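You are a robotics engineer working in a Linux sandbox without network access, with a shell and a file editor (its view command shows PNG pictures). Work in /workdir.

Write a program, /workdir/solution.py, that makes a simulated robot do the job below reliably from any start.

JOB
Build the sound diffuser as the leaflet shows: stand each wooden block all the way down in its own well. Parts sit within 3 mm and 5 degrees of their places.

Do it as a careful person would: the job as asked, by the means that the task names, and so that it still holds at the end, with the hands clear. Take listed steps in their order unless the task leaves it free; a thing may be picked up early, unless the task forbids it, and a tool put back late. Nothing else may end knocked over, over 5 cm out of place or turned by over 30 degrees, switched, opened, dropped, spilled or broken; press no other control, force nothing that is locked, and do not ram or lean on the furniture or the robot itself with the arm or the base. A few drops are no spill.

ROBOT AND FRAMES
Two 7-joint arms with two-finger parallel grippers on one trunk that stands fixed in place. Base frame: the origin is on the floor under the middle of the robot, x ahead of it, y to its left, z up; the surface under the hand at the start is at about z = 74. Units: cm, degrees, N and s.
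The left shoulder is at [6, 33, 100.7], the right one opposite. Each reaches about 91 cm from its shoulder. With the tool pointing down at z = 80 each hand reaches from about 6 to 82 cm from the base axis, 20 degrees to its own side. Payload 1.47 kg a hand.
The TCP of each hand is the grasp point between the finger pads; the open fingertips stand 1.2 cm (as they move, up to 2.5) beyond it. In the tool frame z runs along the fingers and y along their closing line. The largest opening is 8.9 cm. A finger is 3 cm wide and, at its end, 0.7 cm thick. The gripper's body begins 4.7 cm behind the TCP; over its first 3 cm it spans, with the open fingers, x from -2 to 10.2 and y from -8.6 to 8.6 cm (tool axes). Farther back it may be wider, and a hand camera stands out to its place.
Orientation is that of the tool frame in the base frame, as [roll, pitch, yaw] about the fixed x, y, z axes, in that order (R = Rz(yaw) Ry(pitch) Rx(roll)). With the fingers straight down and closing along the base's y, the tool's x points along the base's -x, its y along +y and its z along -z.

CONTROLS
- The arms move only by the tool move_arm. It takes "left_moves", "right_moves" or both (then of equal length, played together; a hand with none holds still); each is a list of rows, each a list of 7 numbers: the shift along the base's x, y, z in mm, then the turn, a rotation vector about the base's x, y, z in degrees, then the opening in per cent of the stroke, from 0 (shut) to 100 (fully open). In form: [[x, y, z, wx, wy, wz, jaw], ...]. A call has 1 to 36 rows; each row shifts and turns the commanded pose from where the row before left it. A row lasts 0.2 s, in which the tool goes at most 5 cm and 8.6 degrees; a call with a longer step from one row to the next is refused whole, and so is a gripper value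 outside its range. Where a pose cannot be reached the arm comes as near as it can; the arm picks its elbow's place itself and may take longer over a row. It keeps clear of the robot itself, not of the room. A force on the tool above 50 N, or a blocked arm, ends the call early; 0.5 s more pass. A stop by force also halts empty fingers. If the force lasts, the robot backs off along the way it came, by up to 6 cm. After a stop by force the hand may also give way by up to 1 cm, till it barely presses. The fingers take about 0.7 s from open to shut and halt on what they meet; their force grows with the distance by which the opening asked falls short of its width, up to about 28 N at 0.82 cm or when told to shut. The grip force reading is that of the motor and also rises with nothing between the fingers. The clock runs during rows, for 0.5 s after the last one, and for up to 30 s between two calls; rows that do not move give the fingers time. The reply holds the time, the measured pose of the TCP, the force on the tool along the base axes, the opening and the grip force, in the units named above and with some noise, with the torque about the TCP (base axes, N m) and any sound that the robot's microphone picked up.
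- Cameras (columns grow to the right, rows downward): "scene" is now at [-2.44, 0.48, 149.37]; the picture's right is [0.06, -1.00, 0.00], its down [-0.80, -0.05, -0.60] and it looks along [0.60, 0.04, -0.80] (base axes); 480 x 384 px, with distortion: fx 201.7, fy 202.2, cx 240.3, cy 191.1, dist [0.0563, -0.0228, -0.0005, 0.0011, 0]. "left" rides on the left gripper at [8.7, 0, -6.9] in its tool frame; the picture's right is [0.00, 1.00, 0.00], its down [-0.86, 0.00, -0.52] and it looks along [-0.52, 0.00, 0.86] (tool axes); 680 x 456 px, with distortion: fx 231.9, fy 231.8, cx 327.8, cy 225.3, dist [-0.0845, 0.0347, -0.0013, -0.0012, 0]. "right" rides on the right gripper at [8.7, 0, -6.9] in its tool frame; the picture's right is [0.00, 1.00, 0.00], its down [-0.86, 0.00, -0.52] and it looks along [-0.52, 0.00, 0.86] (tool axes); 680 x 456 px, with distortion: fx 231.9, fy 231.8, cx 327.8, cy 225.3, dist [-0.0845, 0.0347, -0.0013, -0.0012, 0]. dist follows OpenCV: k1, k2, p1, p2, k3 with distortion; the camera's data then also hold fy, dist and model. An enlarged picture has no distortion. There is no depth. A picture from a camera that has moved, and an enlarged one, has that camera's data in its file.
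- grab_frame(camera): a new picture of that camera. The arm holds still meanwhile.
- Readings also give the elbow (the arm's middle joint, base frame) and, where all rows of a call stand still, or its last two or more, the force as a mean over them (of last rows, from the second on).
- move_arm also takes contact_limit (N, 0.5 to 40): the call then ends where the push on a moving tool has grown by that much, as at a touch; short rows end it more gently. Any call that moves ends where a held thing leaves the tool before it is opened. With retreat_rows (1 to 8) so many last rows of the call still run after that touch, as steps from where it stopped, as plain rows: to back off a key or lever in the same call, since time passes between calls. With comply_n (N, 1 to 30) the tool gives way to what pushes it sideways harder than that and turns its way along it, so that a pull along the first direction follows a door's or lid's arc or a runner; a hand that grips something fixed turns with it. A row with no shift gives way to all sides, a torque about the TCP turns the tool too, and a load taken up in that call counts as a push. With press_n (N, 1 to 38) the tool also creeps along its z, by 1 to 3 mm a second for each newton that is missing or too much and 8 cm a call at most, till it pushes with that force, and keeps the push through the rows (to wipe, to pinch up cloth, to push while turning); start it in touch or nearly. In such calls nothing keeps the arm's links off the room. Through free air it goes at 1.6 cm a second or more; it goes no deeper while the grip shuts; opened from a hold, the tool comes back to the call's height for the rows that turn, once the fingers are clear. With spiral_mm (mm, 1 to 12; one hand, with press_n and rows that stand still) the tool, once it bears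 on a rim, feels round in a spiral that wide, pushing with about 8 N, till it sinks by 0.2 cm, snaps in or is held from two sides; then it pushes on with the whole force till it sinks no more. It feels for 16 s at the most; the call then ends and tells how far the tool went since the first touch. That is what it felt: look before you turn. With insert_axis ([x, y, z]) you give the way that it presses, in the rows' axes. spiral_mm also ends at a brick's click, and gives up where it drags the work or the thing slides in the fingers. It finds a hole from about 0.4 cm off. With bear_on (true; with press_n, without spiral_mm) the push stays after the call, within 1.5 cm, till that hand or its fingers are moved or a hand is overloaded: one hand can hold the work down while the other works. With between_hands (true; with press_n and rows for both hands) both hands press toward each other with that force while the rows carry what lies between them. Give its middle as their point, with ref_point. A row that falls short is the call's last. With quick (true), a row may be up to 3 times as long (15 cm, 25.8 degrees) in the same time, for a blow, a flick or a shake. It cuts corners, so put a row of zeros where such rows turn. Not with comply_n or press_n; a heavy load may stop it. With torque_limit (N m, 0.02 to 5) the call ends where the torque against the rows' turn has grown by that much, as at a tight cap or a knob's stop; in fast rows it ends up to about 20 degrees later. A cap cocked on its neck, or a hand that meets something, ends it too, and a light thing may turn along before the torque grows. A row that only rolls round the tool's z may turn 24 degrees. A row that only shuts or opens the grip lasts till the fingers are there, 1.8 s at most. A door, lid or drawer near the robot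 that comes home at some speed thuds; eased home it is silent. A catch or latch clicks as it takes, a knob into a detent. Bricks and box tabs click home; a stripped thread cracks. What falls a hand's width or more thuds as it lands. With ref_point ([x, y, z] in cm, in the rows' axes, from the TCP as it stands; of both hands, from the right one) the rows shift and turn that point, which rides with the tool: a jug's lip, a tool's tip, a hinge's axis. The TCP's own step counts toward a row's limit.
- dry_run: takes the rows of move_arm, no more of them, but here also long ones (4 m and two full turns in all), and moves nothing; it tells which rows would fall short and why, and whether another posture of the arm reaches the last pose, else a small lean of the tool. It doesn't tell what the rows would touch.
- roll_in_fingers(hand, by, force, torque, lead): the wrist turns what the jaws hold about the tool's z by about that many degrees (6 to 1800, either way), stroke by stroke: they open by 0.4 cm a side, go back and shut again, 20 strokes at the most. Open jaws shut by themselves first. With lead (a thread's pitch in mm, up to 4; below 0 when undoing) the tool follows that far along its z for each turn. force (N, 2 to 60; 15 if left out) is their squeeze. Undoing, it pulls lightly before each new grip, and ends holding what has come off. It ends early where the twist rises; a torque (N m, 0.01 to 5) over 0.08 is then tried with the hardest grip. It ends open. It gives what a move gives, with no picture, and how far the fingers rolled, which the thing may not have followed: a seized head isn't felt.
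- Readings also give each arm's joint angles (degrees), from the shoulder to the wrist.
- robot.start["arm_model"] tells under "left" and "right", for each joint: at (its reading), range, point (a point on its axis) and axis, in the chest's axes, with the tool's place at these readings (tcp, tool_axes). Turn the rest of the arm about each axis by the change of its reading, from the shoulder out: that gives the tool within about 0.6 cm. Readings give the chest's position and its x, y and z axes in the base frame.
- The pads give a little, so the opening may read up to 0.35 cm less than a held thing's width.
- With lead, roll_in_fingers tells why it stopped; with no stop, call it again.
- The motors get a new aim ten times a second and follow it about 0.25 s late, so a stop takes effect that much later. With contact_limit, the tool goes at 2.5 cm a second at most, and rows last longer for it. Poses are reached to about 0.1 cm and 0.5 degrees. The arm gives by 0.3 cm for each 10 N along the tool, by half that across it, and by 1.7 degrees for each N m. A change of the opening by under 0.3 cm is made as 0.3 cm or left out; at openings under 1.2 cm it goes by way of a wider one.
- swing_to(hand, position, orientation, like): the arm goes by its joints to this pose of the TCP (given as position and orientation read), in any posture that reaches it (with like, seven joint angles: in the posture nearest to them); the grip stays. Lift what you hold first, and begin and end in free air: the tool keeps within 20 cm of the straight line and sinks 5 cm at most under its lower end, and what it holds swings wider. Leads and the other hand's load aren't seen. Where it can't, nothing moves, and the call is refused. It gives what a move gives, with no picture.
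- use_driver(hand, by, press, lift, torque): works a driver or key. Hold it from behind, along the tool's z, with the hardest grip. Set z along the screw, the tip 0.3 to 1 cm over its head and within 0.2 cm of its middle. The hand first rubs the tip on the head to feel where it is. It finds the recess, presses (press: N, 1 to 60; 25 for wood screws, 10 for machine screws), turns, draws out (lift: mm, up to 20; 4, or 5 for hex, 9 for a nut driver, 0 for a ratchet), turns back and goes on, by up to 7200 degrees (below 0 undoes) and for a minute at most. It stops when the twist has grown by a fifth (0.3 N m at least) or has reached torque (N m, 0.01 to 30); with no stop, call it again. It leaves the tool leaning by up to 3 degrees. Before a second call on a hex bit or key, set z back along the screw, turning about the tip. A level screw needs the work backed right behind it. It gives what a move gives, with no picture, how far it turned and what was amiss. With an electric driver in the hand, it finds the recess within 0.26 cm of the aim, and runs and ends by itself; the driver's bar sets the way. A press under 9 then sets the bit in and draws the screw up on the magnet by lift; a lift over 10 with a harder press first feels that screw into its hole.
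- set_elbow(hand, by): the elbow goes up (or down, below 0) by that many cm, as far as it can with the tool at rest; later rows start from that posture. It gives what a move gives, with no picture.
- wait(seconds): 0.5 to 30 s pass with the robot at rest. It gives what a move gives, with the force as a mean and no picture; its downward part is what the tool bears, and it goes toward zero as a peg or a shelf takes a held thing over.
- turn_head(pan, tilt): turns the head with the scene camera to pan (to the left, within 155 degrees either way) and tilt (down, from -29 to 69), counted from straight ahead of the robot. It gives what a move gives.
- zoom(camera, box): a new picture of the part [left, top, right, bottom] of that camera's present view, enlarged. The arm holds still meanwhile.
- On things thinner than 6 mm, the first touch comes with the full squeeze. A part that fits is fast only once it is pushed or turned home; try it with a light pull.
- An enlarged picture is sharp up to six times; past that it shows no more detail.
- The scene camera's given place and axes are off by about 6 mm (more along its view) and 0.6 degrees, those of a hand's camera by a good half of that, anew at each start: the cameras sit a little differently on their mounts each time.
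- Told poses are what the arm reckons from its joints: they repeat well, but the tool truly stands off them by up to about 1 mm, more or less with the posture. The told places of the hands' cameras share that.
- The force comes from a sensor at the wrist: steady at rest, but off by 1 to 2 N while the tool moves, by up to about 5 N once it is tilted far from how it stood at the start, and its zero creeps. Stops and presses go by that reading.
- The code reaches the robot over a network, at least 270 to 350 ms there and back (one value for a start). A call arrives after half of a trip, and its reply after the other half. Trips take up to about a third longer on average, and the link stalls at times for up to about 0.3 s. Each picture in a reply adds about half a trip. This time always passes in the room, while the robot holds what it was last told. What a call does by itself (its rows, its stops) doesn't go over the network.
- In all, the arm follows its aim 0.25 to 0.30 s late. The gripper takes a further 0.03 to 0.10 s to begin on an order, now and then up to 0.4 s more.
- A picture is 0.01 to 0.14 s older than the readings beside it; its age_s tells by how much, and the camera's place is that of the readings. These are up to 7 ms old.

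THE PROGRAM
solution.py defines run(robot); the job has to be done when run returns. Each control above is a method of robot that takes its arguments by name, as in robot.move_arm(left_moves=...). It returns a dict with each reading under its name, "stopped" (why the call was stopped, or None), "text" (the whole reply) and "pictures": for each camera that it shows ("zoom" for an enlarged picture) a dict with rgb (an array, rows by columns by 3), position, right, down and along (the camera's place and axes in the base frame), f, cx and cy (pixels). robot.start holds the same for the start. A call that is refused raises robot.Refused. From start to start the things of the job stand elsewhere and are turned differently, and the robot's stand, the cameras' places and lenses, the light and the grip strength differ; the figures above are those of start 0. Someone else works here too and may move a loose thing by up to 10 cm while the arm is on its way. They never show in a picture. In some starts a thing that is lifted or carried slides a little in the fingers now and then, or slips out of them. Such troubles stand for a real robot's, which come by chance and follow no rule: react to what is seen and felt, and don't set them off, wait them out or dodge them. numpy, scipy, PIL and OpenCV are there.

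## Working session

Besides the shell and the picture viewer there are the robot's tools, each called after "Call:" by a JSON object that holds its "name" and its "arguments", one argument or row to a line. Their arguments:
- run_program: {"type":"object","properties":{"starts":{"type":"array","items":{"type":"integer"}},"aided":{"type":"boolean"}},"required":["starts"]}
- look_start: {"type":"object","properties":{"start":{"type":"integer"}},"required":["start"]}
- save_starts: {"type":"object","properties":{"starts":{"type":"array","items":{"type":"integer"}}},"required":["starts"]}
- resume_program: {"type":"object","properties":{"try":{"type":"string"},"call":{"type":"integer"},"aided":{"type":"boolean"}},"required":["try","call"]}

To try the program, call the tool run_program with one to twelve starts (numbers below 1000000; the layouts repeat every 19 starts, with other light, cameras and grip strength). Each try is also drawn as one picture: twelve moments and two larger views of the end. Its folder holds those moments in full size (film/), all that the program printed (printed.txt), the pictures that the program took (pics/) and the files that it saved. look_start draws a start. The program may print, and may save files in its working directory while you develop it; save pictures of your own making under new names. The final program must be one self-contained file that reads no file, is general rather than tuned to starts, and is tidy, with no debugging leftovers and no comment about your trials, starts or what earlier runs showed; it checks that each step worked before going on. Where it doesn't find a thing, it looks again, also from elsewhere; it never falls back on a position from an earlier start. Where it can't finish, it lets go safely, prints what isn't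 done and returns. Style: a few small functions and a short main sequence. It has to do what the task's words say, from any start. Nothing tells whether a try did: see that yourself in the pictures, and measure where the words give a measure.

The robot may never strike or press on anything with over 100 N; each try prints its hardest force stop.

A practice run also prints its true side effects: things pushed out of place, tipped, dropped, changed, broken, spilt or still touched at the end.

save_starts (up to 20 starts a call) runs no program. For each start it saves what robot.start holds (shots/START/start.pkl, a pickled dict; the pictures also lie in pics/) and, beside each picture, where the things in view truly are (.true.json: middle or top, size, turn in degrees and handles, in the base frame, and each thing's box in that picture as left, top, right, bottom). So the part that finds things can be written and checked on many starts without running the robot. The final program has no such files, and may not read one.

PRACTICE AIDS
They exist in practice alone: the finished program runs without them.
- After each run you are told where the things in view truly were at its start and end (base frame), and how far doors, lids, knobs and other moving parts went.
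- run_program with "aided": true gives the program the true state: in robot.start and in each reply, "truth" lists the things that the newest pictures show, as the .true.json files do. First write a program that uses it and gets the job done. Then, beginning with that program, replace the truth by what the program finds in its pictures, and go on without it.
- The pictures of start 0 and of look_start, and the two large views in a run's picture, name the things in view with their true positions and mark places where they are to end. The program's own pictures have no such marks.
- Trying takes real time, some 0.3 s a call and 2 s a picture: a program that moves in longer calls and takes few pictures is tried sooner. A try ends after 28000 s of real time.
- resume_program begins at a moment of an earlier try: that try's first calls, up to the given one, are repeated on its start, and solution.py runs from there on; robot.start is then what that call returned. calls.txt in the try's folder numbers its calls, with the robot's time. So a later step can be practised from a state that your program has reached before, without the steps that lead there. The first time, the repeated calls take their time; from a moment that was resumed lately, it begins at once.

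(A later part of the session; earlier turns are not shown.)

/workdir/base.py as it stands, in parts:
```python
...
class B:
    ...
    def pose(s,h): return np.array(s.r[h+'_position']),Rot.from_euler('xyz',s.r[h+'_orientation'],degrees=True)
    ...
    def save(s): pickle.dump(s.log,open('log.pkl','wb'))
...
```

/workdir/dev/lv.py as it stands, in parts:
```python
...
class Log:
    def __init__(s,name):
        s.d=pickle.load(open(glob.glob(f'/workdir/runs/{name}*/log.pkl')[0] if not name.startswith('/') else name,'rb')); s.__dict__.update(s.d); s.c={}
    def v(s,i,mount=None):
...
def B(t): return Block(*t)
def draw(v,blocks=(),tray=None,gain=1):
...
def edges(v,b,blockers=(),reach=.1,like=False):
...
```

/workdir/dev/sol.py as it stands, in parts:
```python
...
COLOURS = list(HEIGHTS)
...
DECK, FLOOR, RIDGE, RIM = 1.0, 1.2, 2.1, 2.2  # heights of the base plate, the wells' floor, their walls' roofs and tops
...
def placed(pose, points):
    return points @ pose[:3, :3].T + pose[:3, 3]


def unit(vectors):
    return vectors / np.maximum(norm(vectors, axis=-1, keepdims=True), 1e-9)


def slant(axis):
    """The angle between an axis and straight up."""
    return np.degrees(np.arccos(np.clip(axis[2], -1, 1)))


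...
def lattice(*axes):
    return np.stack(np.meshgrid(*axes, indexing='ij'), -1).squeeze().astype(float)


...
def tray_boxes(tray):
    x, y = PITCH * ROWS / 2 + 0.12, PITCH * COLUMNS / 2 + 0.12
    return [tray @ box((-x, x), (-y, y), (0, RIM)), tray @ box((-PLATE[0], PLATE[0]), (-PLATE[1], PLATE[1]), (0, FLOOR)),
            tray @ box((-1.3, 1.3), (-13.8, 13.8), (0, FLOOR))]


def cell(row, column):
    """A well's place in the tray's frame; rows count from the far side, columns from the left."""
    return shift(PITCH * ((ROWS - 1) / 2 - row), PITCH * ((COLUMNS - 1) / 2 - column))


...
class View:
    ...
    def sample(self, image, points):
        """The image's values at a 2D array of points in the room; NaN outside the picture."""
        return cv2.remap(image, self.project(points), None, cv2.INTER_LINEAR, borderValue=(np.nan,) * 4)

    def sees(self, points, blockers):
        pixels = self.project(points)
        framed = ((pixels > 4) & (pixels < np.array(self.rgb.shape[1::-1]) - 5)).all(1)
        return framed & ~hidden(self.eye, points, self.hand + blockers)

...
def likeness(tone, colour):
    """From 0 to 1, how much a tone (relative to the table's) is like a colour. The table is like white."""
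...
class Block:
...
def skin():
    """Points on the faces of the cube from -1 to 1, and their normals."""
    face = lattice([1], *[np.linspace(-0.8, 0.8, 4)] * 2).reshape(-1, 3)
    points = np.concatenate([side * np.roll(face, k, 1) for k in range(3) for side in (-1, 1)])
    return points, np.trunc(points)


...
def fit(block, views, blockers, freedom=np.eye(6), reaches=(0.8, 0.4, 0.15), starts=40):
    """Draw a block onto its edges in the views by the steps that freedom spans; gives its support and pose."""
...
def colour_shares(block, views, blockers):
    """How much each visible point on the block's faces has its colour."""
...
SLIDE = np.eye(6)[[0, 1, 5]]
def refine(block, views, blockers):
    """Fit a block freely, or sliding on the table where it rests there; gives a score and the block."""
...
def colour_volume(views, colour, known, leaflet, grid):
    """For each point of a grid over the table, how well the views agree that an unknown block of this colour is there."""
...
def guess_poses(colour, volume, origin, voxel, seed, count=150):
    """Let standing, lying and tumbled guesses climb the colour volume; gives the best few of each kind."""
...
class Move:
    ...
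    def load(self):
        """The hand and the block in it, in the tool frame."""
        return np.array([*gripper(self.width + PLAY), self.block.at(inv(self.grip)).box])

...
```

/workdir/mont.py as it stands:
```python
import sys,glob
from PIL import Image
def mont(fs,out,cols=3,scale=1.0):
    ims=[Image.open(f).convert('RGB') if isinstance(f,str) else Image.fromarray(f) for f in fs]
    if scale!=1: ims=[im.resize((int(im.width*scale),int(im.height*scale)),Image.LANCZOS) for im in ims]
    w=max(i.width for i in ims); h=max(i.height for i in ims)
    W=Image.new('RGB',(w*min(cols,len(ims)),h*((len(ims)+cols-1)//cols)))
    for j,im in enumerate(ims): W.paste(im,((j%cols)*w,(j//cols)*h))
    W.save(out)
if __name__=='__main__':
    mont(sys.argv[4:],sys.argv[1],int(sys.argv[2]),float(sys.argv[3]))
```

View /tmp/m.png

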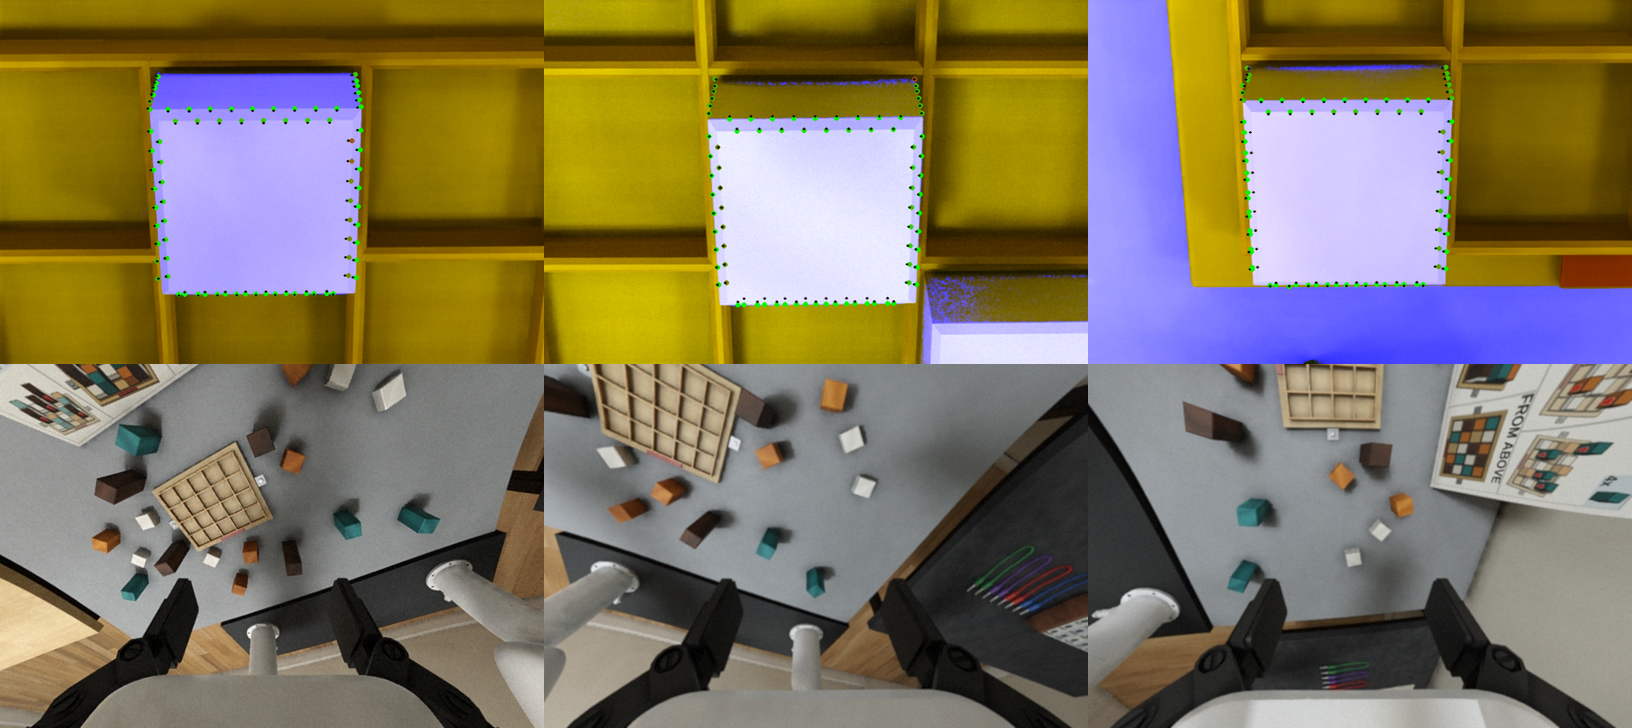

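```bash
cd /workdir && n=$(grep -n "would not go down" runs/012_start41/out.txt | head -1 | cut -d: -f1); sed -n "$((n-48)),$((n))p" runs/012_start41/out.txt | sed 's/ q \[.*\]//; s/stopped in row.*asked.*/STOP/' | cut -c1-185 | grep -v "search .* 0 \["
```

```text
[264 t640 r546]   mv right [63.84, -6.96, 81.27] [179.9, 0.1, 0.2] F [0.0, 0.0, -1.0] w 3.6 
[265 t643 r548]   mv right [63.97, -6.91, 79.61] [-179.8, 0.4, 0.1] F [0.2, 0.1, -0.6] w 3.6 STOP
[266 t643 r549]   hold False 0.0 14 [0. 0. 0.] v 91 togo [-0.03 -0.03 -0.08 -0.2  -0.07 -0.05] err [-0.04  0.24  0.03]
[266 t643 r549]   set_down FAILED
[269 t647 r553]   hold True 0.66 14 [ 0.01 -0.01 -0.01] v 92 togo [ 0.02  0.02 -4.78 -0.2  -0.08 -0.05] err [-0.08  0.1   0.03]
[271 t652 r558]   mv right [63.94, -6.92, 81.23] [-179.8, 0.0, 0.1] F [-0.1, -0.3, -1.0] w 3.6 
[272 t655 r561]   mv right [63.99, -6.88, 79.62] [-179.8, 0.4, 0.1] F [0.1, -0.3, -0.6] w 3.6 STOP
[273 t655 r562]   hold False 0.0 14 [0. 0. 0.] v 93 togo [-0.05 -0.01 -0.1  -0.2  -0.08 -0.05] err [-0.01  0.13  0.05]
[273 t655 r562]   set_down FAILED
[276 t659 r566]   hold True 0.74 14 [-0.01  0.03  0.25] v 94 togo [-0.02 -0.05 -4.75 -0.2   0.07 -0.05] err [-0.05  0.17  0.1 ]
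[278 t664 r570]   mv right [63.89, -6.91, 81.33] [179.7, 0.5, 0.1] F [0.0, -0.1, -0.9] w 3.6 
[279 t667 r574]   mv right [63.98, -6.92, 79.6] [-179.8, 0.5, 0.1] F [-0.1, 0.0, -0.7] w 3.6 STOP
[280 t667 r574]   hold False 0.0 14 [0. 0. 0.] v 95 togo [-0.03  0.02 -0.06 -0.2   0.07 -0.05] err [-0.04  0.2   0.01]
[280 t667 r574]   set_down FAILED
[282 t672 r578]   mv right [63.3, -23.21, 86.36] [-179.8, 0.5, -22.8] F [-0.1, -0.2, -0.8] w 0.0 stopped in row 5 (right hand): the held thing left the tool; the commanded pose is now t
[284 t675 r580] TROUBLE in carry_out stopped in row 5 (right hand): the held thing left the tool; the commanded pose is now the measured one
[308 t725 r621] search orange 1 -> 1 [96, 97, 98, 99, 100, 101, 102, 103, 104, 105] 5.3s
[308 t725 r621]      orange [ 63.57 -15.61  76.75] slant 0 yaw -12 err [-0.03  0.09  0.05]
[314 t746 r633] inspect orange [ 63.57 -15.61  76.75] slant 0 yaw -12 => 0.58 orange [ 63.53 -15.54  76.75] slant 0 yaw -12 err [-0.07  0.16  0.05] [0.58] [106, 107, 108]
[314 t746 r633] survey done 18 seated 5 9.7s
[317 t752 r636] MOVE 7 left orange [56.07 38.34 76.75] slant 0 yaw -8 -> [59.9   8.99 77.95] slant 0 tilts 0 0 grip [0.   0.   1.67] 0.0s
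[321 t764 r643]   mv left [55.99, 38.39, 78.32] [-179.8, 0.1, -9.2] F [0.2, 0.6, 0.5] w 4.99 
[322 t766 r644]   pre 0.78 [-0.06  0.04 -0.63] v 109 err [-0.09 -0.02 -0.05]
[325 t771 r649]   hold True 0.76 14 [ 0.06  0.15 -0.33] v 110 togo [-0.01 -0.01 -6.65  0.4  -0.33 -0.28] err [-0.12 -0.01 -0.  ]
[327 t776 r653]   mv left [59.77, 8.79, 81.54] [-179.9, -0.5, -0.2] F [0.1, 0.6, 0.4] w 3.6 
[328 t780 r656]   mv left [59.84, 8.88, 79.79] [-179.8, -0.2, 0.2] F [0.0, 1.3, 0.8] w 3.6 STOP
[329 t780 r658]   hold True 0.68 14 [ 0.04 -0.04  0.23] v 111 togo [-0.07 -0.04 -0.06 -0.2   0.1  -0.18] err [-0.05  0.02  0.01]
[332 t785 r661]   still_there True orange [59.9   8.99 77.95] slant 0 yaw 0 0.66 [-0.02 -0.13  0.02 -0.02  0.06  0.27] err [-0.1   0.09  0.05] v 112 1
[335 t791 r665] MOVE 8 right orange [ 64.34 -33.7   76.75] slant 0 yaw -138 -> [63.91 -7.   77.95] slant 0 tilts 0 0 grip [0.   0.   1.67] 0.0s
[339 t803 r671]   mv right [64.23, -33.66, 78.38] [180.0, -0.1, -48.2] F [0.1, -0.1, -0.6] w 4.96 
[340 t805 r672]   pre 0.86 [-0.04  0.07 -0.76] v 113 err [ 0.09  0.27 -0.05]
[343 t810 r678]   hold True 0.74 14 [ 0.08  0.15 -0.61] v 114 togo [-0.06  0.03 -6.64  0.1  -0.51  0.45] err [-0.11  0.18  0.09]
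[345 t816 r682]   mv right [63.86, -6.87, 81.42] [-179.7, -0.6, 0.3] F [0.1, -0.4, -0.8] w 3.6 
[346 t818 r684]   mv right [63.89, -6.87, 80.53] [-179.7, -0.5, -0.2] F [-0.1, -0.4, -1.1] w 3.6 STOP
[347 t821 r688]   mv right [63.89, -6.85, 79.82] [-180.0, -0.8, -0.1] F [0.0, -0.9, 9.6] w 3.6 
[348 t821 r688]   hold False 0.0 14 [0. 0. 0.] v 115 togo [-0.06 -0.02 -0.05  0.    0.19  0.15] err [-0.01  0.14 -0.  ]
[348 t821 r688]   set_down FAILED
[351 t825 r692]   hold True 0.67 14 [ 0.01 -0.06 -0.15] v 116 togo [-0.01 -0.04 -4.85 -0.1  -0.46  0.15] err [-0.05  0.15  0.1 ]
[353 t830 r696]   mv right [63.81, -6.88, 81.39] [-179.9, -0.8, -0.2] F [0.0, -0.2, -1.1] w 3.6 
[354 t834 r699]   mv right [63.85, -6.85, 79.82] [-180.0, -0.8, -0.2] F [0.0, -0.3, -0.4] w 3.6 STOP
[355 t834 r700]   hold False 0.0 14 [0. 0. 0.] v 117 togo [-0.03 -0.05 -0.11  0.    0.04  0.25] err [-0.04  0.17  0.06]
[355 t834 r700]   set_down FAILED
[358 t837 r704]   hold True 0.76 14 [-0.02  0.04  0.09] v 118 togo [ 0.02  0.02 -4.73 -0.1   0.23  0.25] err [-0.08  0.2   0.08]
[360 t842 r708]   mv right [63.85, -6.88, 81.4] [179.6, -0.3, 0.3] F [-0.1, -0.3, -1.2] w 3.6 
[361 t846 r710]   mv right [63.88, -6.87, 79.83] [-180.0, -0.5, -0.2] F [-0.1, -0.3, -0.3] w 3.6 STOP
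[362 t846 r711]   hold False 0.0 14 [0. 0. 0.] v 119 togo [-0.03 -0.04 -0.08 -0.   -0.17  0.25] err [-0.03  0.16  0.03]
[362 t846 r711]   set_down FAILED
[365 t858 r721]   mv right [64.19, -33.59, 78.62] [180.0, -0.7, -48.7] F [-0.1, -0.4, -0.8] w 3.6 STOP
[367 t862 r723] TROUBLE in carry_out the orange block would not go down
```

```bash
cd /workdir && cat > /tmp/a.py <<'E'
import sys; sys.path.insert(0,'/workdir/dev')
from lv import *
L=Log('012_start41')
e=[e for e in L.events if e[0]=='hold' and e[1]==115][0]
for t in e[5]:
    if t[0] in('brown','teal'): print(t[0],t[1][:3,3])
v=L.v(115); print(v.eye)
mont([L.v(114).rgb.astype(np.uint8),v.rgb.astype(np.uint8)],'/tmp/m.png',2,0.6)
E
python3 /tmp/a.py;  n=$(grep -n "would not go down" runs/012_start30/out.txt | head -1 | cut -d: -f1); sed -n "$((n-24)),$((n+22))p" runs/012_start30/out.txt | sed 's/stopped in row.*asked.*/STOP/' | cut -c1-205 | grep -v "search .* 0 \["
```

```text
brown [70.66 -7.61 79.25]
brown [74.24 13.62 79.25]
brown [ 35.53 -12.18  79.25]
brown [ 45.41 -35.88  79.25]
teal [64.45 23.43 78.  ]
teal [ 52.38 -16.23  78.  ]
teal [38.69 -3.15 78.  ]
teal [ 76.69 -27.22  78.  ]
[72.48 -6.92 86.53]
[220 t560 r515] search white 1 -> 1 [74, 75, 76, 77, 78, 79, 80, 81, 82, 83] 4.1s
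[220 t560 r515]      white [60.23 -8.89 75.8 ] slant 90 yaw 98 err [ 0.23 -0.79 -0.9 ]
[226 t580 r528] inspect white [60.23 -8.89 75.8 ] slant 90 yaw 98 => 0.4 white [60.52 -8.37 76.23] slant 91 yaw 110 err [ 0.52 -0.27 -0.47] [0.26 0.4  0.28] [84, 85, 86]
[226 t580 r528] survey done 18 seated 2 8.7s
[227 t580 r529] MOVE 4 right white [60.52 -8.37 76.23] slant 89 yaw 110 -> [28.06  5.   75.8 ] slant 90 tilts 2 0 grip [ 2.92 -0.   -0.  ] 0.2s
[231 t593 r536]   mv right [60.27, -8.33, 79.23] [177.9, -0.4, 0.3] F [0.3, 0.1, 0.2] w 4.99 q [  3  40  27  95 -25  52  40] 
[232 t595 r537]   pre 0.48 [-0.22 -0.    0.44] v 87 err [ 0.3  -0.27 -0.47]
[235 t600 r544]   hold True 0.41 14 [ 0.08 -0.64 -7.89] v 88 togo [ -0.23   0.17 -13.57   5.63  -5.8   -0.1 ] err [ 0.48 -0.01  0.17]
[237 t609 r552]   mv right [27.73, 4.92, 79.74] [-179.9, -8.0, 44.6] F [0.3, -0.1, -0.5] w 3.65 q [ 11  12  47 142 -26  25  36] 
[238 t612 r555]   mv right [27.77, 5.09, 78.14] [179.8, -7.7, 44.7] F [0.3, -0.2, -0.1] w 3.6 q [ 13  16  45 140 -33  24  41] STOP
[239 t612 r556]   hold True 0.51 14 [ 0.34 -0.46 -0.45] v 89 togo [-0.19 -0.39 -0.59  0.59 -0.32  0.13] err [0.64 0.35 0.69]
[239 t612 r556]   set_down FAILED
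[242 t616 r560]   hold True 0.48 14 [-0.24  0.2  -2.36] v 90 togo [ 0.12  0.1  -2.76  1.83 -1.42 -0.24] err [0.43 0.15 0.46]
[244 t620 r563]   mv right [27.68, 4.69, 79.43] [180.0, -10.8, 45.1] F [0.5, 0.3, -0.1] w 3.6 q [ 11  11  47 144 -31  20  40] 
[245 t623 r565]   mv right [27.74, 4.93, 78.07] [179.9, -10.7, 44.6] F [0.3, -0.1, -0.3] w 3.6 q [ 15  14  42 143 -37  20  45] STOP
[246 t623 r566]   hold True 0.52 14 [ 0.3  -0.32  0.7 ] v 91 togo [-0.26 -0.31 -0.68 -0.42  0.57  0.22] err [0.61 0.37 0.78]
[246 t623 r566]   set_down FAILED
[249 t627 r570]   hold True 0.48 14 [-0.27  0.22 -2.12] v 92 togo [ 0.23  0.14 -2.77  1.57 -1.43 -0.27] err [0.43 0.21 0.57]
[251 t631 r574]   mv right [27.64, 4.68, 79.35] [179.9, -12.1, 44.7] F [0.1, 0.0, -0.2] w 3.6 q [ 12  11  45 145 -34  19  42] 
[252 t634 r576]   mv right [27.68, 4.68, 78.05] [179.9, -12.2, 44.7] F [0.4, 0.0, -0.5] w 3.6 q [ 16  13  41 144 -40  17  47] STOP
[253 t634 r577]   hold True 0.61 14 [ -1.76   0.41 -40.71] v 93 togo [  1.21   1.09   0.36  28.67 -28.79   0.16] err [-0.86 -0.94 -0.26]
[253 t634 r577]   set_down FAILED
[256 t649 r591]   mv right [59.34, -8.42, 79.77] [176.0, -53.6, 3.5] F [-0.2, -1.3, 2.7] w 3.6 q [-91 -59 117 133 -11 -25  70] 
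[257 t651 r592]   mv right [59.32, -8.41, 79.75] [176.1, -53.5, 3.5] F [-0.3, -0.6, 0.8] w 3.6 q [-91 -59 117 133 -11 -25  70] STOP
[259 t655 r595] TROUBLE in carry_out the white block would not go down
[283 t706 r631]   still_there False orange [80.99 24.97 76.75] slant 0 yaw -131 0.35 [ 0.06 -0.01  0.   -0.   -0.    0.58] err [-0.01 -0.13  0.05] v 94 10
[291 t731 r647]   still_there True orange [80.99 24.97 76.75] slant 0 yaw -131 0.55 [-0.    0.01  0.   -0.    0.   -0.09] err [-0.01 -0.13  0.05] v 104 3
[291 t731 r661] survey done 17 seated 2 17.1s
[313 t790 r700]   still_there True orange [70.57 -6.15 76.75] slant 0 yaw 80 0.37 [ 0.06 -0.07  0.   -0.    0.    0.21] err [ 0.07 -0.15  0.05] v 107 10
[313 t790 r716] survey done 17 seated 2 18.2s
[337 t862 r761]   still_there True orange [54.91 14.11 76.75] slant 0 yaw 107 0.4 [ 0.04 -0.01  0.    0.   -0.    1.3 ] err [ 0.01 -0.19  0.05] v 117 10
[337 t862 r762]   still_there True orange [80.99 24.97 76.75] slant 0 yaw -131 0.38 [ 0.07  0.    0.   -0.   -0.   -0.2 ] err [-0.01 -0.13  0.05] v 117 10
[337 t862 r777] survey done 17 seated 2 17.6s
[338 t862 r785] MOVE 5 right white [ 66.31 -25.58  75.5 ] slant 0 yaw 178 -> [60.05 -8.24 76.7 ] slant 0 tilts 0 0 grip [0.   0.   2.27] 0.0s
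[342 t894 r793]   mv right [66.22, -25.35, 77.74] [-179.8, 0.4, -1.9] F [0.3, 0.0, -0.3] w 4.99 q [-13  43  25  92 -21  50  22] 
[343 t896 r794]   pre 0.68 [-0.07  0.28 -0.41] v 127 err [0.03 0.   0.  ]
[345 t900 r798] TROUBLE in set_down the right hand fell short of its aim
[348 t906 r802] TROUBLE in carry_out the right hand fell short of its aim
[372 t956 r838]   still_there True orange [70.57 -6.15 76.75] slant 0 yaw 80 0.39 [-0.01 -0.01  0.   -0.    0.   -0.36] err [ 0.07 -0.15  0.05] v 128 10
[372 t956 r845] search white 2 -> 2 [128, 129, 130, 131, 132, 133, 134, 135, 136, 137] 6.2s
[372 t956 r845]      white [ 64.94 -26.23  75.5 ] slant 0 yaw -9 err [ 0.14 -0.33  0.  ]
[372 t956 r845]      white [60.67 -6.98 77.78] slant 66 yaw -138 err [ 0.07 -0.28 -0.22]
[378 t979 r858] inspect white [ 64.94 -26.23  75.5 ] slant 0 yaw -9 => 0.56 white [ 64.88 -26.19  75.5 ] slant 0 yaw -10 err [ 0.08 -0.29  0.  ] [0.56 0.33 0.29] [138, 139, 140]
[384 t996 r868] inspect white [60.67 -6.98 77.78] slant 66 yaw -138 => 0.55 white [60.7  -6.91 78.1 ] slant 68 yaw -137 err [ 0.1  -0.21  0.1 ] [0.55 0.25 0.25] [141, 142, 143]
```

View /tmp/m.png

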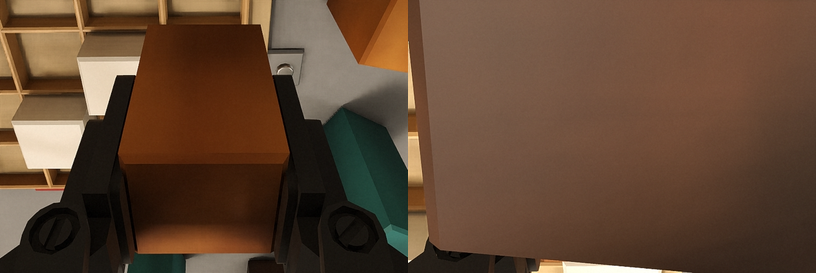

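```bash
cd /workdir && grep -E "^ *(33[89]|34[0-8])[ :.]" runs/012_start30/calls.txt | cut -c1-330; head -c 600 runs/012_start30/calls.txt; ls runs/012_start30
```

```text
338 880.1 s dry_run
339 885.6 s move_arm
340 886.0 s zoom
341 887.8 s move_arm
342 894.0 s move_arm
343 895.7 s move_arm
344 897.5 s move_arm
345 899.8 s move_arm
346 902.1 s move_arm
347 904.1 s move_arm
348 906.4 s move_arm
1 3.3 s swing_to
2 6.8 s swing_to
3 10.7 s move_arm
4 11.0 s grab_frame
5 16.3 s move_arm
6 16.7 s zoom
7 21.4 s move_arm
8 21.8 s zoom
9 26.5 s move_arm
10 26.9 s zoom
11 29.7 s move_arm
12 30.1 s zoom
13 33.8 s move_arm
14 34.1 s zoom
15 37.9 s move_arm
16 38.2 s zoom
17 42.0 s move_arm
18 42.4 s zoom
19 48.5 s move_arm
20 50.5 s swing_to
21 54.4 s move_arm
22 54.8 s grab_frame
23 60.1 s move_arm
24 60.4 s zoom
25 65.2 s move_arm
26 65.5 s zoom
27 70.2 s move_arm
28 70.6 s zoom
29 73.3 s move_arm
30 73.7 s zoom
31 77.5 s move_arm
32 77.8 s zoom
33 81.6 s move_arm
34 82.0 s zoom
35 85.7 s movcalls.txt
film
film.png
log.pkl
out.txt
pics
printed.txt
solution.py
```

```bash
cd /workdir && grep -E "MOVE|TROUBLE|inspect|search|survey done" runs/012_start31/out.txt | grep -v "TROUBLE in \(set_down\|pick\)" | sed -E 's/\[[0-9]+(, [0-9]+)+\]//; s/ r[0-9]+\]/]/; s/; the commanded.*//; s/ [0-9.]+s$//' | cut -c1-175 | awk '/survey done/{s++; next} /search .* -> 0/{z++; next} {if(s||z)print "   (surveys "s", empty searches "z")"; s=0;z=0; print}' | head -75
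```

```text
[73 t173] search brown 4 -> 3 
[73 t173] search teal 4 -> 4 
[73 t173] search orange 5 -> 5 
[73 t173] search white 5 -> 5 
   (surveys 1, empty searches 0)
[97 t256] search brown 1 -> 1 
   (surveys 1, empty searches 0)
[100 t270] MOVE 1 left white [60.86 51.49 75.5 ] slant 0 yaw 149 -> [52.01 19.11 76.7 ] slant 0 tilts 0 0 grip [0.   0.   2.27]
[116 t304] MOVE 2 left white [54.83 36.8  75.5 ] slant 0 yaw 140 -> [64.02 15.15 76.7 ] slant 0 tilts 0 0 grip [0.   0.   2.27]
[128 t330] TROUBLE in carry_out stopped in row 5 (left hand): the held thing left the tool
[150 t377] search white 1 -> 1 
[158 t407] inspect white [63.86 15.26 76.71] slant 103 yaw -97 => 0.71 white [64.02 15.19 76.85] slant 0 yaw 90 err [0.02 0.19 0.15] [0.39 0.39 0.71] 
   (surveys 1, empty searches 0)
[159 t407] MOVE 3 left white [39.97 -4.12 75.5 ] slant 0 yaw 6 -> [56.06  3.12 76.7 ] slant 0 tilts 0 0 grip [0.   0.   2.27]
[175 t443] MOVE 4 left white [50.95 -3.75 75.5 ] slant 0 yaw -136 -> [60.04  7.13 76.7 ] slant 0 tilts 0 0 grip [0.   0.   2.62]
[190 t474] TROUBLE in carry_out the white block did not stay where it was put
[212 t520] search white 1 -> 1 
[220 t549] inspect white [60.02  7.82 76.17] slant 85 yaw 179 => 0.68 white [60.09  7.22 76.82] slant 180 yaw -180 err [0.09 0.22 0.12] [0.44 0.68 0.4 ] 
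   (surveys 1, empty searches 0)
[223 t556] MOVE 5 right white [71.86  0.73 75.5 ] slant 0 yaw -74 -> [56.03 11.12 76.7 ] slant 0 tilts 9 9 grip [-0.   -0.41  2.59]
[239 t590] MOVE 6 right orange [ 63.09 -23.    76.75] slant 0 yaw 20 -> [52.04  7.11 77.95] slant 0 tilts 0 0 grip [0.   0.   2.62]
[258 t632] MOVE 7 left orange [ 38.88 -20.69  76.75] slant 0 yaw -48 -> [64.06  3.15 77.95] slant 0 tilts 0 0 grip [0.   0.   1.67]
[277 t678] MOVE 8 right orange [ 76.62 -12.22  76.75] slant 0 yaw 91 -> [56.02 15.12 77.95] slant 0 tilts 9 9 grip [0.   0.26 1.65]
[295 t720] MOVE 9 left orange [70.15 28.18 76.75] slant 0 yaw 153 -> [60.01 19.13 77.95] slant 0 tilts 0 0 grip [0.   0.   1.67]
[311 t756] MOVE 10 left orange [47.99 28.14 76.75] slant 0 yaw -98 -> [64.03 11.15 77.95] slant 0 tilts 0 0 grip [0.   0.   1.67]
[327 t790] MOVE 11 left teal [ 38.01 -13.6   78.  ] slant 0 yaw -64 -> [56.04  7.12 79.2 ] slant 0 tilts 0 0 grip [0.   0.   3.87]
[343 t822] MOVE 12 left teal [40.78 34.55 78.  ] slant 0 yaw -150 -> [52.02 15.11 79.2 ] slant 0 tilts 0 0 grip [0.   0.   3.87]
[362 t860] MOVE 13 right teal [57.86 -9.98 78.  ] slant 0 yaw 68 -> [60.06  3.13 79.2 ] slant 0 tilts 0 0 grip [0.   0.   3.87]
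[381 t903] MOVE 14 left teal [33.69 16.86 78.  ] slant 0 yaw -127 -> [64.01 19.15 79.2 ] slant 0 tilts 0 0 grip [0.   0.   3.87]
[399 t943] MOVE 15 right brown [ 49.66 -17.91  79.25] slant 0 yaw -168 -> [52.06  3.11 80.45] slant 0 tilts 0 0 grip [0.   0.   5.12]
[414 t975] TROUBLE in carry_out the brown block did not stay where it was put
   (surveys 3, empty searches 3)
[537 t1304] MOVE 16 left brown [70.86 20.6  79.25] slant 0 yaw 49 -> [60.03 11.13 80.45] slant 0 tilts 0 0 grip [0.   0.   1.67]
[554 t1355] MOVE 17 left brown [45.76  6.67 79.25] slant 0 yaw 118 -> [52.06  3.11 80.45] slant 0 tilts 0 0 grip [0.   0.   5.12]
[584 t1415] TROUBLE in carry_out the brown block would not go down
[644 t1569] search brown 2 -> 1 
[650 t1602] inspect brown [45.51  6.8  79.25] slant 0 yaw 116 => 0.58 brown [45.8   6.82 79.25] slant 0 yaw 116 err [-8.2   3.92 -0.75] [0.58] 
[650 t1602] search teal 1 -> 1 
[656 t1622] inspect teal [60.92  3.27 79.44] slant 13 yaw -1 => 0.57 teal [60.97  3.23 79.57] slant 15 yaw 0 err [0.07 0.23 0.07] [0.57] 
[656 t1622] search orange 1 -> 1 
[662 t1642] inspect orange [64.4   3.28 78.15] slant 12 yaw 88 => 0.56 orange [64.58  3.24 78.42] slant 12 yaw 90 err [0.08 0.24 0.22] [0.56] 
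   (surveys 3, empty searches 5)
[765 t1918] MOVE 18 left teal [60.97  3.23 79.57] slant 15 yaw 0 -> [33.03 -5.   78.  ] slant 0 tilts 6 9 grip [-0.36  0.    4.44]
[781 t1967] MOVE 19 left orange [64.58  3.24 78.42] slant 12 yaw 90 -> [ 48.03 -15.    76.75] slant 0 tilts 3 9 grip [0.   0.26 0.7 ]
[796 t2001] TROUBLE in choose_move no way was found to go on with the white blocks
[845 t2123] search brown 1 -> 1 
[851 t2143] inspect brown [53.81  3.34 80.  ] slant 127 yaw -179 => 0.65 brown [53.93  3.25 80.1 ] slant 125 yaw -179 err [0.13 0.25 0.1 ] [0.65] 
   (surveys 3, empty searches 3)
[898 t2252] MOVE 20 right teal [56.04  7.12 79.2 ] slant 0 yaw 0 well (2, 3) -> [33.03 15.   78.  ] slant 0 tilts 0 0 grip [0.   0.   4.47]
[916 t2296] MOVE 21 left brown [53.93  3.25 80.1 ] slant 55 yaw -179 -> [ 63.03 -15.    79.25] slant 0 tilts 1 54 grip [ 1.35 -0.    4.43]
[931 t2330] TROUBLE in choose_move no way was found to go on with the white blocks
[954 t2379] search white 1 -> 1 
[962 t2407] inspect white [56.32  3.18 76.22] slant 94 yaw 24 => 0.71 white [56.15  3.22 76.82] slant 0 yaw 180 err [0.15 0.22 0.12] [0.43 0.41 0.71] 
   (surveys 1, empty searches 0)
[963 t2407] MOVE 22 left orange [ 48.03 -15.    76.75] slant 0 yaw 45 -> [64.06  3.15 77.95] slant 0 tilts 0 0 grip [0.   0.   1.67]
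[981 t2454] MOVE 23 right teal [33.03 -5.   78.  ] slant 0 yaw -45 -> [56.04  7.12 79.2 ] slant 0 tilts 0 0 grip [0.   0.   3.87]
[989 t2472] TROUBLE in carry_out stopped in row 8 (right hand): the held thing left the tool
[1013 t2521] search teal 1 -> 1 
[1019 t2539] inspect teal [ 38.98 -10.3   75.8 ] slant 90 yaw -106 => 0.57 teal [ 38.88 -10.29  75.8 ] slant 90 yaw -106 err [-0.02  0.11  0.  ] [0.57] 
   (surveys 1, empty searches 0)
[1020 t2539] MOVE 24 right teal [ 38.88 -10.29  75.8 ] slant 90 yaw -106 -> [33.03 -5.   78.  ] slant 0 tilts 36 54 grip [-0.   -1.35  0.98]
[1036 t2574] MOVE 25 right teal [33.03 -5.   78.  ] slant 0 yaw 0 -> [56.04  7.12 79.2 ] slant 0 tilts 0 0 grip [0.   0.   3.87]
[1044 t2592] TROUBLE in carry_out stopped in row 6 (right hand): the held thing left the tool
[1068 t2645] search teal 1 -> 1 
[1074 t2664] inspect teal [26.61 -4.97 75.8 ] slant 90 yaw -121 => 0.65 teal [26.75 -4.87 75.8 ] slant 90 yaw -121 err [-0.05  0.13  0.  ] [0.65] 
   (surveys 1, empty searches 0)
[1077 t2670] MOVE 26 left teal [26.75 -4.87 75.8 ] slant 90 yaw -121 -> [33.03 -5.   75.8 ] slant 90 tilts 0 0 grip [0.   1.67 2.2 ]
[1095 t2708] MOVE 27 right teal [33.03 -5.   75.8 ] slant 90 yaw -135 -> [33.03 -5.   78.  ] slant 0 tilts 36 54 grip [0.   1.35 0.98]
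[1113 t2751] MOVE 28 left teal [33.03 -5.   78.  ] slant 0 yaw 180 -> [56.04  7.12 79.2 ] slant 0 tilts 0 0 grip [0.   0.   4.47]
[1131 t2793] MOVE 29 right teal [33.03 15.   78.  ] slant 0 yaw -45 -> [60.06  3.13 79.2 ] slant 0 tilts 0 0 grip [0.   0.   4.47]
[1147 t2827] MOVE 30 right brown [ 63.03 -15.    79.25] slant 0 yaw 180 -> [52.06  3.11 80.45] slant 0 tilts 0 0 grip [0.   0.   5.12]
[1162 t2858] TROUBLE in carry_out the brown block did not stay where it was put
   (surveys 3, empty searches 3)
[1299 t3247] MOVE 31 right brown [45.8   6.82 79.25] slant 0 yaw 116 -> [52.06  3.11 80.45] slant 0 tilts 0 0 grip [0.   0.   2.27]
[1328 t3308] TROUBLE in carry_out the brown block would not go down
```

```bash
cd /workdir && cat > dev/tones.py <<'E'
import sys,os; sys.path.insert(0,'/workdir/dev')
from lv import *
rows=[]; names=COLOURS+['wood','table','red']
for r,d in enumerate(sorted(glob.glob('/workdir/runs/012_start*'))):
    L=Log(d+'/log.pkl'); st=int(d.split('start')[1])
    sets=[]
    if L.events:
        first=[e for e in L.events if e[0]=='search'][0]; mv=[e for e in L.events if e[0]=='move'][0]
        sets.append((first[1],[B(t) for t in mv[5]],0))
        last=[e for e in L.events if e[0]=='still' and len(e[1])==10][-1]
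        sets.append((last[1],[B(t) for t in L.blocks],1))
        for e in L.events:
            if e[0]=='still' and len(e[1])==1 and st!=31: sets.append((e[1],[B(e[2][0])]+[B(t) for t in e[3]],2))
    else:
        L.tray=L.trays[0]; sets.append((list(range(8,12))+[0],[],0))
    P,N=skin()
    for ids,bs,kind in sets:
        for i in ids:
            v=L.v(i)
            def add(name,pts,top):
                if len(pts):
                    t=v.sample(v.tone,pts[None])[0]; rows.append(np.c_[np.full(len(t),names.index(name)),np.full(len(t),st),np.full(len(t),v.arm=='left'),np.full(len(t),kind),top*np.ones(len(t)),t])
            for b in (bs if kind<2 else bs[:1]):
                p=placed(b.box,P*np.where(N==0,.8,1)); n=N@b.pose[:3,:3].T
                ok=v.sees(p,[o.pose@np.diag([*o.half+.2,1]) for o in bs if o is not b]+tray_boxes(L.tray)+[L.leaflet])&((unit(v.eye-p)*n).sum(1)>.3)&(norm(p-v.eye,axis=1)<60)
                add(b.colour,p[ok],n[ok,2]>.7)
            bl=[o.pose@np.diag([*o.half+.5,1]) for o in bs]+([L.leaflet] if L.leaflet is not None else [])
            if kind==0:
                for name,pp,top in (('wood',lattice([8.9],np.linspace(-10,10,11),[DECK]),1),('wood',lattice(np.linspace(-8,8,9),[-10.9,10.9],[DECK]),1),('wood',np.array([cell(*c)[:3,3]+[0,0,FLOOR] for c in product(range(4),range(5))]),0),('red',lattice([-8.8],np.linspace(-3,3,7),[DECK]),1),('table',lattice(np.arange(-28,20,6),np.arange(-50,50,7)+3,[0]),1)):
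                    p=placed(L.tray,pp.reshape(-1,3)); ok=v.sees(p,bl+(tray_boxes(L.tray) if name=='table' else tray_boxes(L.tray)[:1] if top else []))&(norm(p-v.eye,axis=1)<60); add(name,p[ok],top)
R=np.concatenate(rows); np.save('/tmp/tones.npy',R); print(R.shape)
E
python3 dev/tones.py; cat > /tmp/pl.py <<'E'
import numpy as np,cv2,sys
sys.path.insert(0,'/workdir/dev')
from sol import likeness,COLOURS
R=np.load('/tmp/tones.npy'); cols=[(120,120,255),(255,128,0),(0,170,170),(110,50,20),(190,190,0),(150,150,150),(255,0,0)]
def plot(x,y,xr,yr,sel):
    im=np.full((520,520,3),255,np.uint8)
    fx=lambda v:((v-xr[0])/(xr[1]-xr[0])*519).astype(int); fy=lambda v:(519-(v-yr[0])/(yr[1]-yr[0])*519).astype(int)
    for g in np.arange(-3,3,.2):
        im[:,np.clip(fx(g),0,519)]=230; im[np.clip(fy(g),0,519)]=230
        cv2.putText(im,'%.1f'%g,(int(fx(g)),515),0,.35,(0,0,0)); cv2.putText(im,'%.1f'%g,(2,int(fy(g))),0,.35,(0,0,0))
    idx=np.random.permutation(np.flatnonzero(sel))
    im[np.clip(fy(y[idx]),0,519),np.clip(fx(x[idx]),0,519)]=np.array(cols)[R[idx,0].astype(int)]
    return im
a,b,l=R[:,5:8].T; ok=np.isfinite(a)
ims=[plot(a,b,(-.4,1.2),(-.3,1.2),ok&(R[:,4]==1)),plot(a,b,(-.4,1.2),(-.3,1.2),ok&(R[:,4]==0)),plot(a,l,(-.4,1.2),(-2.2,.8),ok)]
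cv2.imwrite('/tmp/m.png',np.hstack(ims)[...,::-1])
names=COLOURS+['wood','table','red']
for c,n in enumerate(names):
    print(n,[ (m[:3],round(float(likeness(R[ok&(R[:,0]==c),5:8],m).mean()),2)) for m in COLOURS+['wood','red']])
for c in (0,1,3,4):
    print(names[c],' '.join('%d%s:%.2f'%(s,'RL'[k],likeness(R[ok&(R[:,0]==c)&(R[:,1]==s)&(R[:,2]==k),5:8],names[c]).mean()) for s in np.unique(R[R[:,0]==c,1]) for k in (0,1)))
E
python3 /tmp/pl.py
```

```text
(65943, 8)
white [('whi', 0.96), ('ora', 0.0), ('tea', 0.0), ('bro', 0.0), ('woo', 0.05), ('red', 0.0)]
orange [('whi', 0.0), ('ora', 0.98), ('tea', 0.0), ('bro', 0.02), ('woo', 0.7), ('red', 0.0)]
teal [('whi', 0.0), ('ora', 0.0), ('tea', 0.99), ('bro', 0.0), ('woo', 0.0), ('red', 0.0)]
brown [('whi', 0.01), ('ora', 0.0), ('tea', 0.0), ('bro', 0.98), ('woo', 0.01), ('red', 0.0)]
wood [('whi', 0.0), ('ora', 0.0), ('tea', 0.0), ('bro', 0.0), ('woo', 0.99), ('red', 0.0)]
table [('whi', 0.99), ('ora', 0.0), ('tea', 0.0), ('bro', 0.0), ('woo', 0.0), ('red', 0.0)]
red [('whi', 0.0), ('ora', 0.0), ('tea', 0.0), ('bro', 0.62), ('woo', 0.0), ('red', 0.86)]
white 18R:0.96 18L:0.92 30R:0.95 30L:0.98 31R:0.98 31L:0.99 32R:0.95 32L:0.97 33R:0.99 33L:0.94 35R:0.96 35L:0.96 36R:0.97 36L:0.93 38R:0.96 38L:0.94 39R:0.96 39L:0.97 40R:0.94 40L:0.92 41R:0.92 41L:0.97
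orange 18R:0.99 18L:0.99 30R:0.95 30L:0.97 31R:0.95 31L:0.98 32R:0.97 32L:0.99 33R:0.98 33L:0.98 35R:0.97 35L:0.99 36R:0.97 36L:0.99 38R:0.97 38L:0.99 39R:0.95 39L:0.99 40R:0.98 40L:1.00 41R:0.98 41L:0.98
brown 18R:0.98 18L:0.99 30R:0.95 30L:0.99 31R:0.97 31L:0.97 32R:0.95 32L:0.99 33R:0.96 33L:0.98 35R:0.97 35L:0.99 36R:0.98 36L:0.97 38R:0.95 38L:0.98 39R:0.96 39L:0.99 40R:0.98 40L:0.98 41R:0.98 41L:0.96
wood 18R:1.00 18L:1.00 30R:0.97 30L:1.00 31R:1.00 31L:1.00 32R:0.99 32L:1.00 33R:1.00 33L:1.00 34R:0.88 34L:0.91 35R:1.00 35L:1.00 36R:1.00 36L:1.00 38R:0.99 38L:1.00 39R:0.99 39L:1.00 40R:1.00 40L:1.00 41R:0.99 41L:1.00
```

View /tmp/m.png

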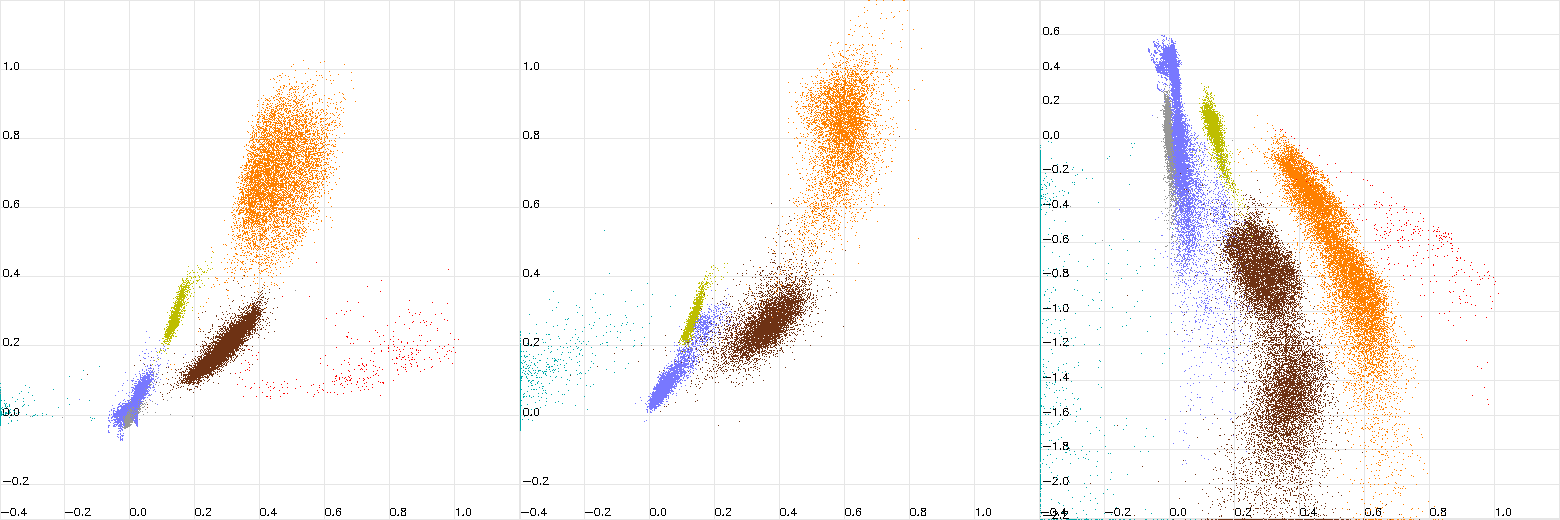

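```bash
cd /workdir && sed -n '/^\[399 /,/^\[537 /p' runs/012_start31/out.txt | sed -E 's/ q \[.*\]//; s/stopped in row.*asked.*/STOP/; s/ r[0-9]+\]/]/' | cut -c1-170 | head -16; cat > /tmp/a.py <<'E'
import sys; sys.path.insert(0,'/workdir/dev')
from lv import *
L=Log('012_start31')
e=[e for e in L.events if e[0]=='still' and len(e[1])==1 and e[2][0][0]=='brown'][0]
v=L.v(e[1][0]); b=B(e[2][0]); others=[B(t) for t in e[3]]; bl=[o.box for o in others]+tray_boxes(L.tray)
print(e[4:],colour_shares(b,[v],bl).mean(), fit(b,[v],bl,SLIDE,(0.15,))[0])
s=[x for x in L.events if x[0]=='search' and x[1][0]>e[1][0]][0]
V=[L.v(i) for i in s[1]]; known=[B(t) for t in s[4]]; bl=[o.box for o in known]+tray_boxes(L.tray)
print('refine at truth',refine(b,V,bl)[0], colour_shares(b,V,bl).mean(), fit(b,V,bl,SLIDE,(0.15,))[0])
voxel=.6
grid = L.tray[:3, 3] + lattice(np.arange(-42, 42, voxel), np.arange(-64, 64, voxel), np.arange(-voxel, 17, voxel))
volume=colour_volume(V,'brown',known,L.leaflet,grid); volume[...,0]=0
seeds = ndimage.uniform_filter(volume, (5, 5, 3))
for k in range(5):
    sd=grid.reshape(-1,3)[seeds.argmax()]; print(sd,seeds.max()); seeds[norm((grid-sd)[...,:2],axis=-1)<4]=0
    if k==0:
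        for p in guess_poses('brown',volume,grid[0,0,0],voxel,sd):
            sc,f=refine(Block('brown',p),V,bl); print('   ',p[:3,3],round(slant(p[:3,2])),'->',round(sc,2),f.pose[:3,3],round(slant(f.pose[:3,2])))
mont([edges(v,b,bl)]+[draw(x,[b]) for x in (V[3],V[4],V[8],V[9])],'/tmp/m.png',3,0.75)
E
python3 /tmp/a.py
```

```text
[399 t943] MOVE 15 right brown [ 49.66 -17.91  79.25] slant 0 yaw -168 -> [52.06  3.11 80.45] slant 0 tilts 0 0 grip [0.   0.   5.12] 0.1s
[403 t953]   mv right [49.64, -17.96, 84.34] [179.8, 0.2, 13.6] F [-0.3, 0.4, -2.1] w 5.0 
[404 t955]   pre 0.75 [ 0.   -0.09  1.34] v 122 err [-0.03 -0.   -0.05]
[407 t960]   hold True 0.65 14 [ 0.06 -0.08  0.  ] v 123 togo [-0.06 -0.08 -9.85 -0.2   0.3  -0.3 ] err [0.09 0.08 0.1 ]
[409 t967]   mv right [51.88, 2.88, 87.21] [-179.9, 0.2, 0.0] F [0.1, 0.1, -2.9] w 3.6 
[410 t970]   mv right [51.98, 2.98, 85.55] [179.8, 0.2, 0.5] F [-0.3, 0.6, -1.9] w 3.6 STOP
[411 t970]   hold True 0.58 14 [ 0.04 -0.02  0.13] v 124 togo [-0.03 -0.07 -0.09  0.2  -0.07 -0.3 ] err [0.06 0.07 0.04]
[414 t975]   still_there False brown [52.06  3.11 80.45] slant 0 yaw -180 0.36 [ 0.58  0.08  0.61  1.23 -2.71  0.54] err [0.06 0.11 0.05] v 125 1
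[414 t975] TROUBLE in carry_out the brown block did not stay where it was put
[438 t1026]   still_there False white [56.06  3.12 76.7 ] slant 0 yaw 0 well (2, 4) 0.35 [-0.24  0.02  0.12  2.58  2.56  1.28] err [0.06 0.12 0.  ] v 126 10
[446 t1049]   still_there True white [56.06  3.12 76.7 ] slant 0 yaw 0 well (2, 4) 0.68 [ 0.08  0.08  0.12  0.21  0.02 -0.01] err [0.06 0.12 0.  ] v 136 3
[446 t1049]   still_there False orange [52.04  7.11 77.95] slant 0 yaw 0 well (3, 3) 0.19 [-0.09  0.28  0.17  2.37  2.34 -0.09] err [0.04 0.11 0.05] v 126 10
[452 t1066]   still_there True orange [52.04  7.11 77.95] slant 0 yaw 0 well (3, 3) 0.5 [0.02 0.12 0.14 0.2  0.02 0.34] err [0.04 0.11 0.05] v 139 3
[452 t1066]   still_there False orange [56.02 15.12 77.95] slant 0 yaw 0 well (2, 1) 0.35 [-0.09  0.23  0.    0.08  1.38 -2.79] err [0.02 0.12 0.05] v 126 10
[458 t1083]   still_there True orange [56.02 15.12 77.95] slant 0 yaw 0 well (2, 1) 0.68 [-0.    0.12  0.11 -0.08  0.27  0.18] err [0.02 0.12 0.05] v 142 3
[458 t1083]   still_there True orange [64.03 11.15 77.95] slant 0 yaw 0 well (0, 2) 0.38 [-0.21  0.15  0.06  0.97  4.11  0.99] err [0.03 0.15 0.05] v 126 10
(np.False_, np.float64(0.35864892092849504)) 0.7563389156545911 0.4622922703265428
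refine at truth 0.33093862295912346 0.7707064518131889 0.3859696177854231
[52.03  3.53 84.2 ] 0.9246551
    [51.97  3.59 79.25] 0 -> 0.23 [51.82  3.   80.36] 2
    [51.96  3.61 79.25] 0 -> 0.16 [52.69  3.61 79.25] 0
    [52.27  4.8  79.4 ] 19 -> 0.33 [52.    3.2  80.37] 0
    [52.04  4.32 79.71] 161 -> 0.22 [52.06  4.05 80.54] 166
    [52.56  4.56 79.52] 159 -> 0.12 [52.28  5.25 79.88] 164
    [52.28  5.3  79.76] 33 -> 0.15 [52.5   4.94 80.19] 32
    [52.    4.33 79.92] 164 -> 0.18 [51.82  3.56 80.3 ] 177
    [52.46  3.96 79.6 ] 11 -> 0.33 [51.95  3.11 80.38] 1
    [51.82  3.9  79.96] 12 -> 0.27 [52.16  3.34 80.41] 2
    [52.35  5.49 80.55] 35 -> 0.17 [52.47  5.48 80.84] 30
[53.23  7.73 77.  ] 0.61503613
[49.63  9.53 75.2 ] 0.5006175
[54.43 16.13 77.  ] 0.48536646
[50.23 13.73 75.8 ] 0.47111937
```

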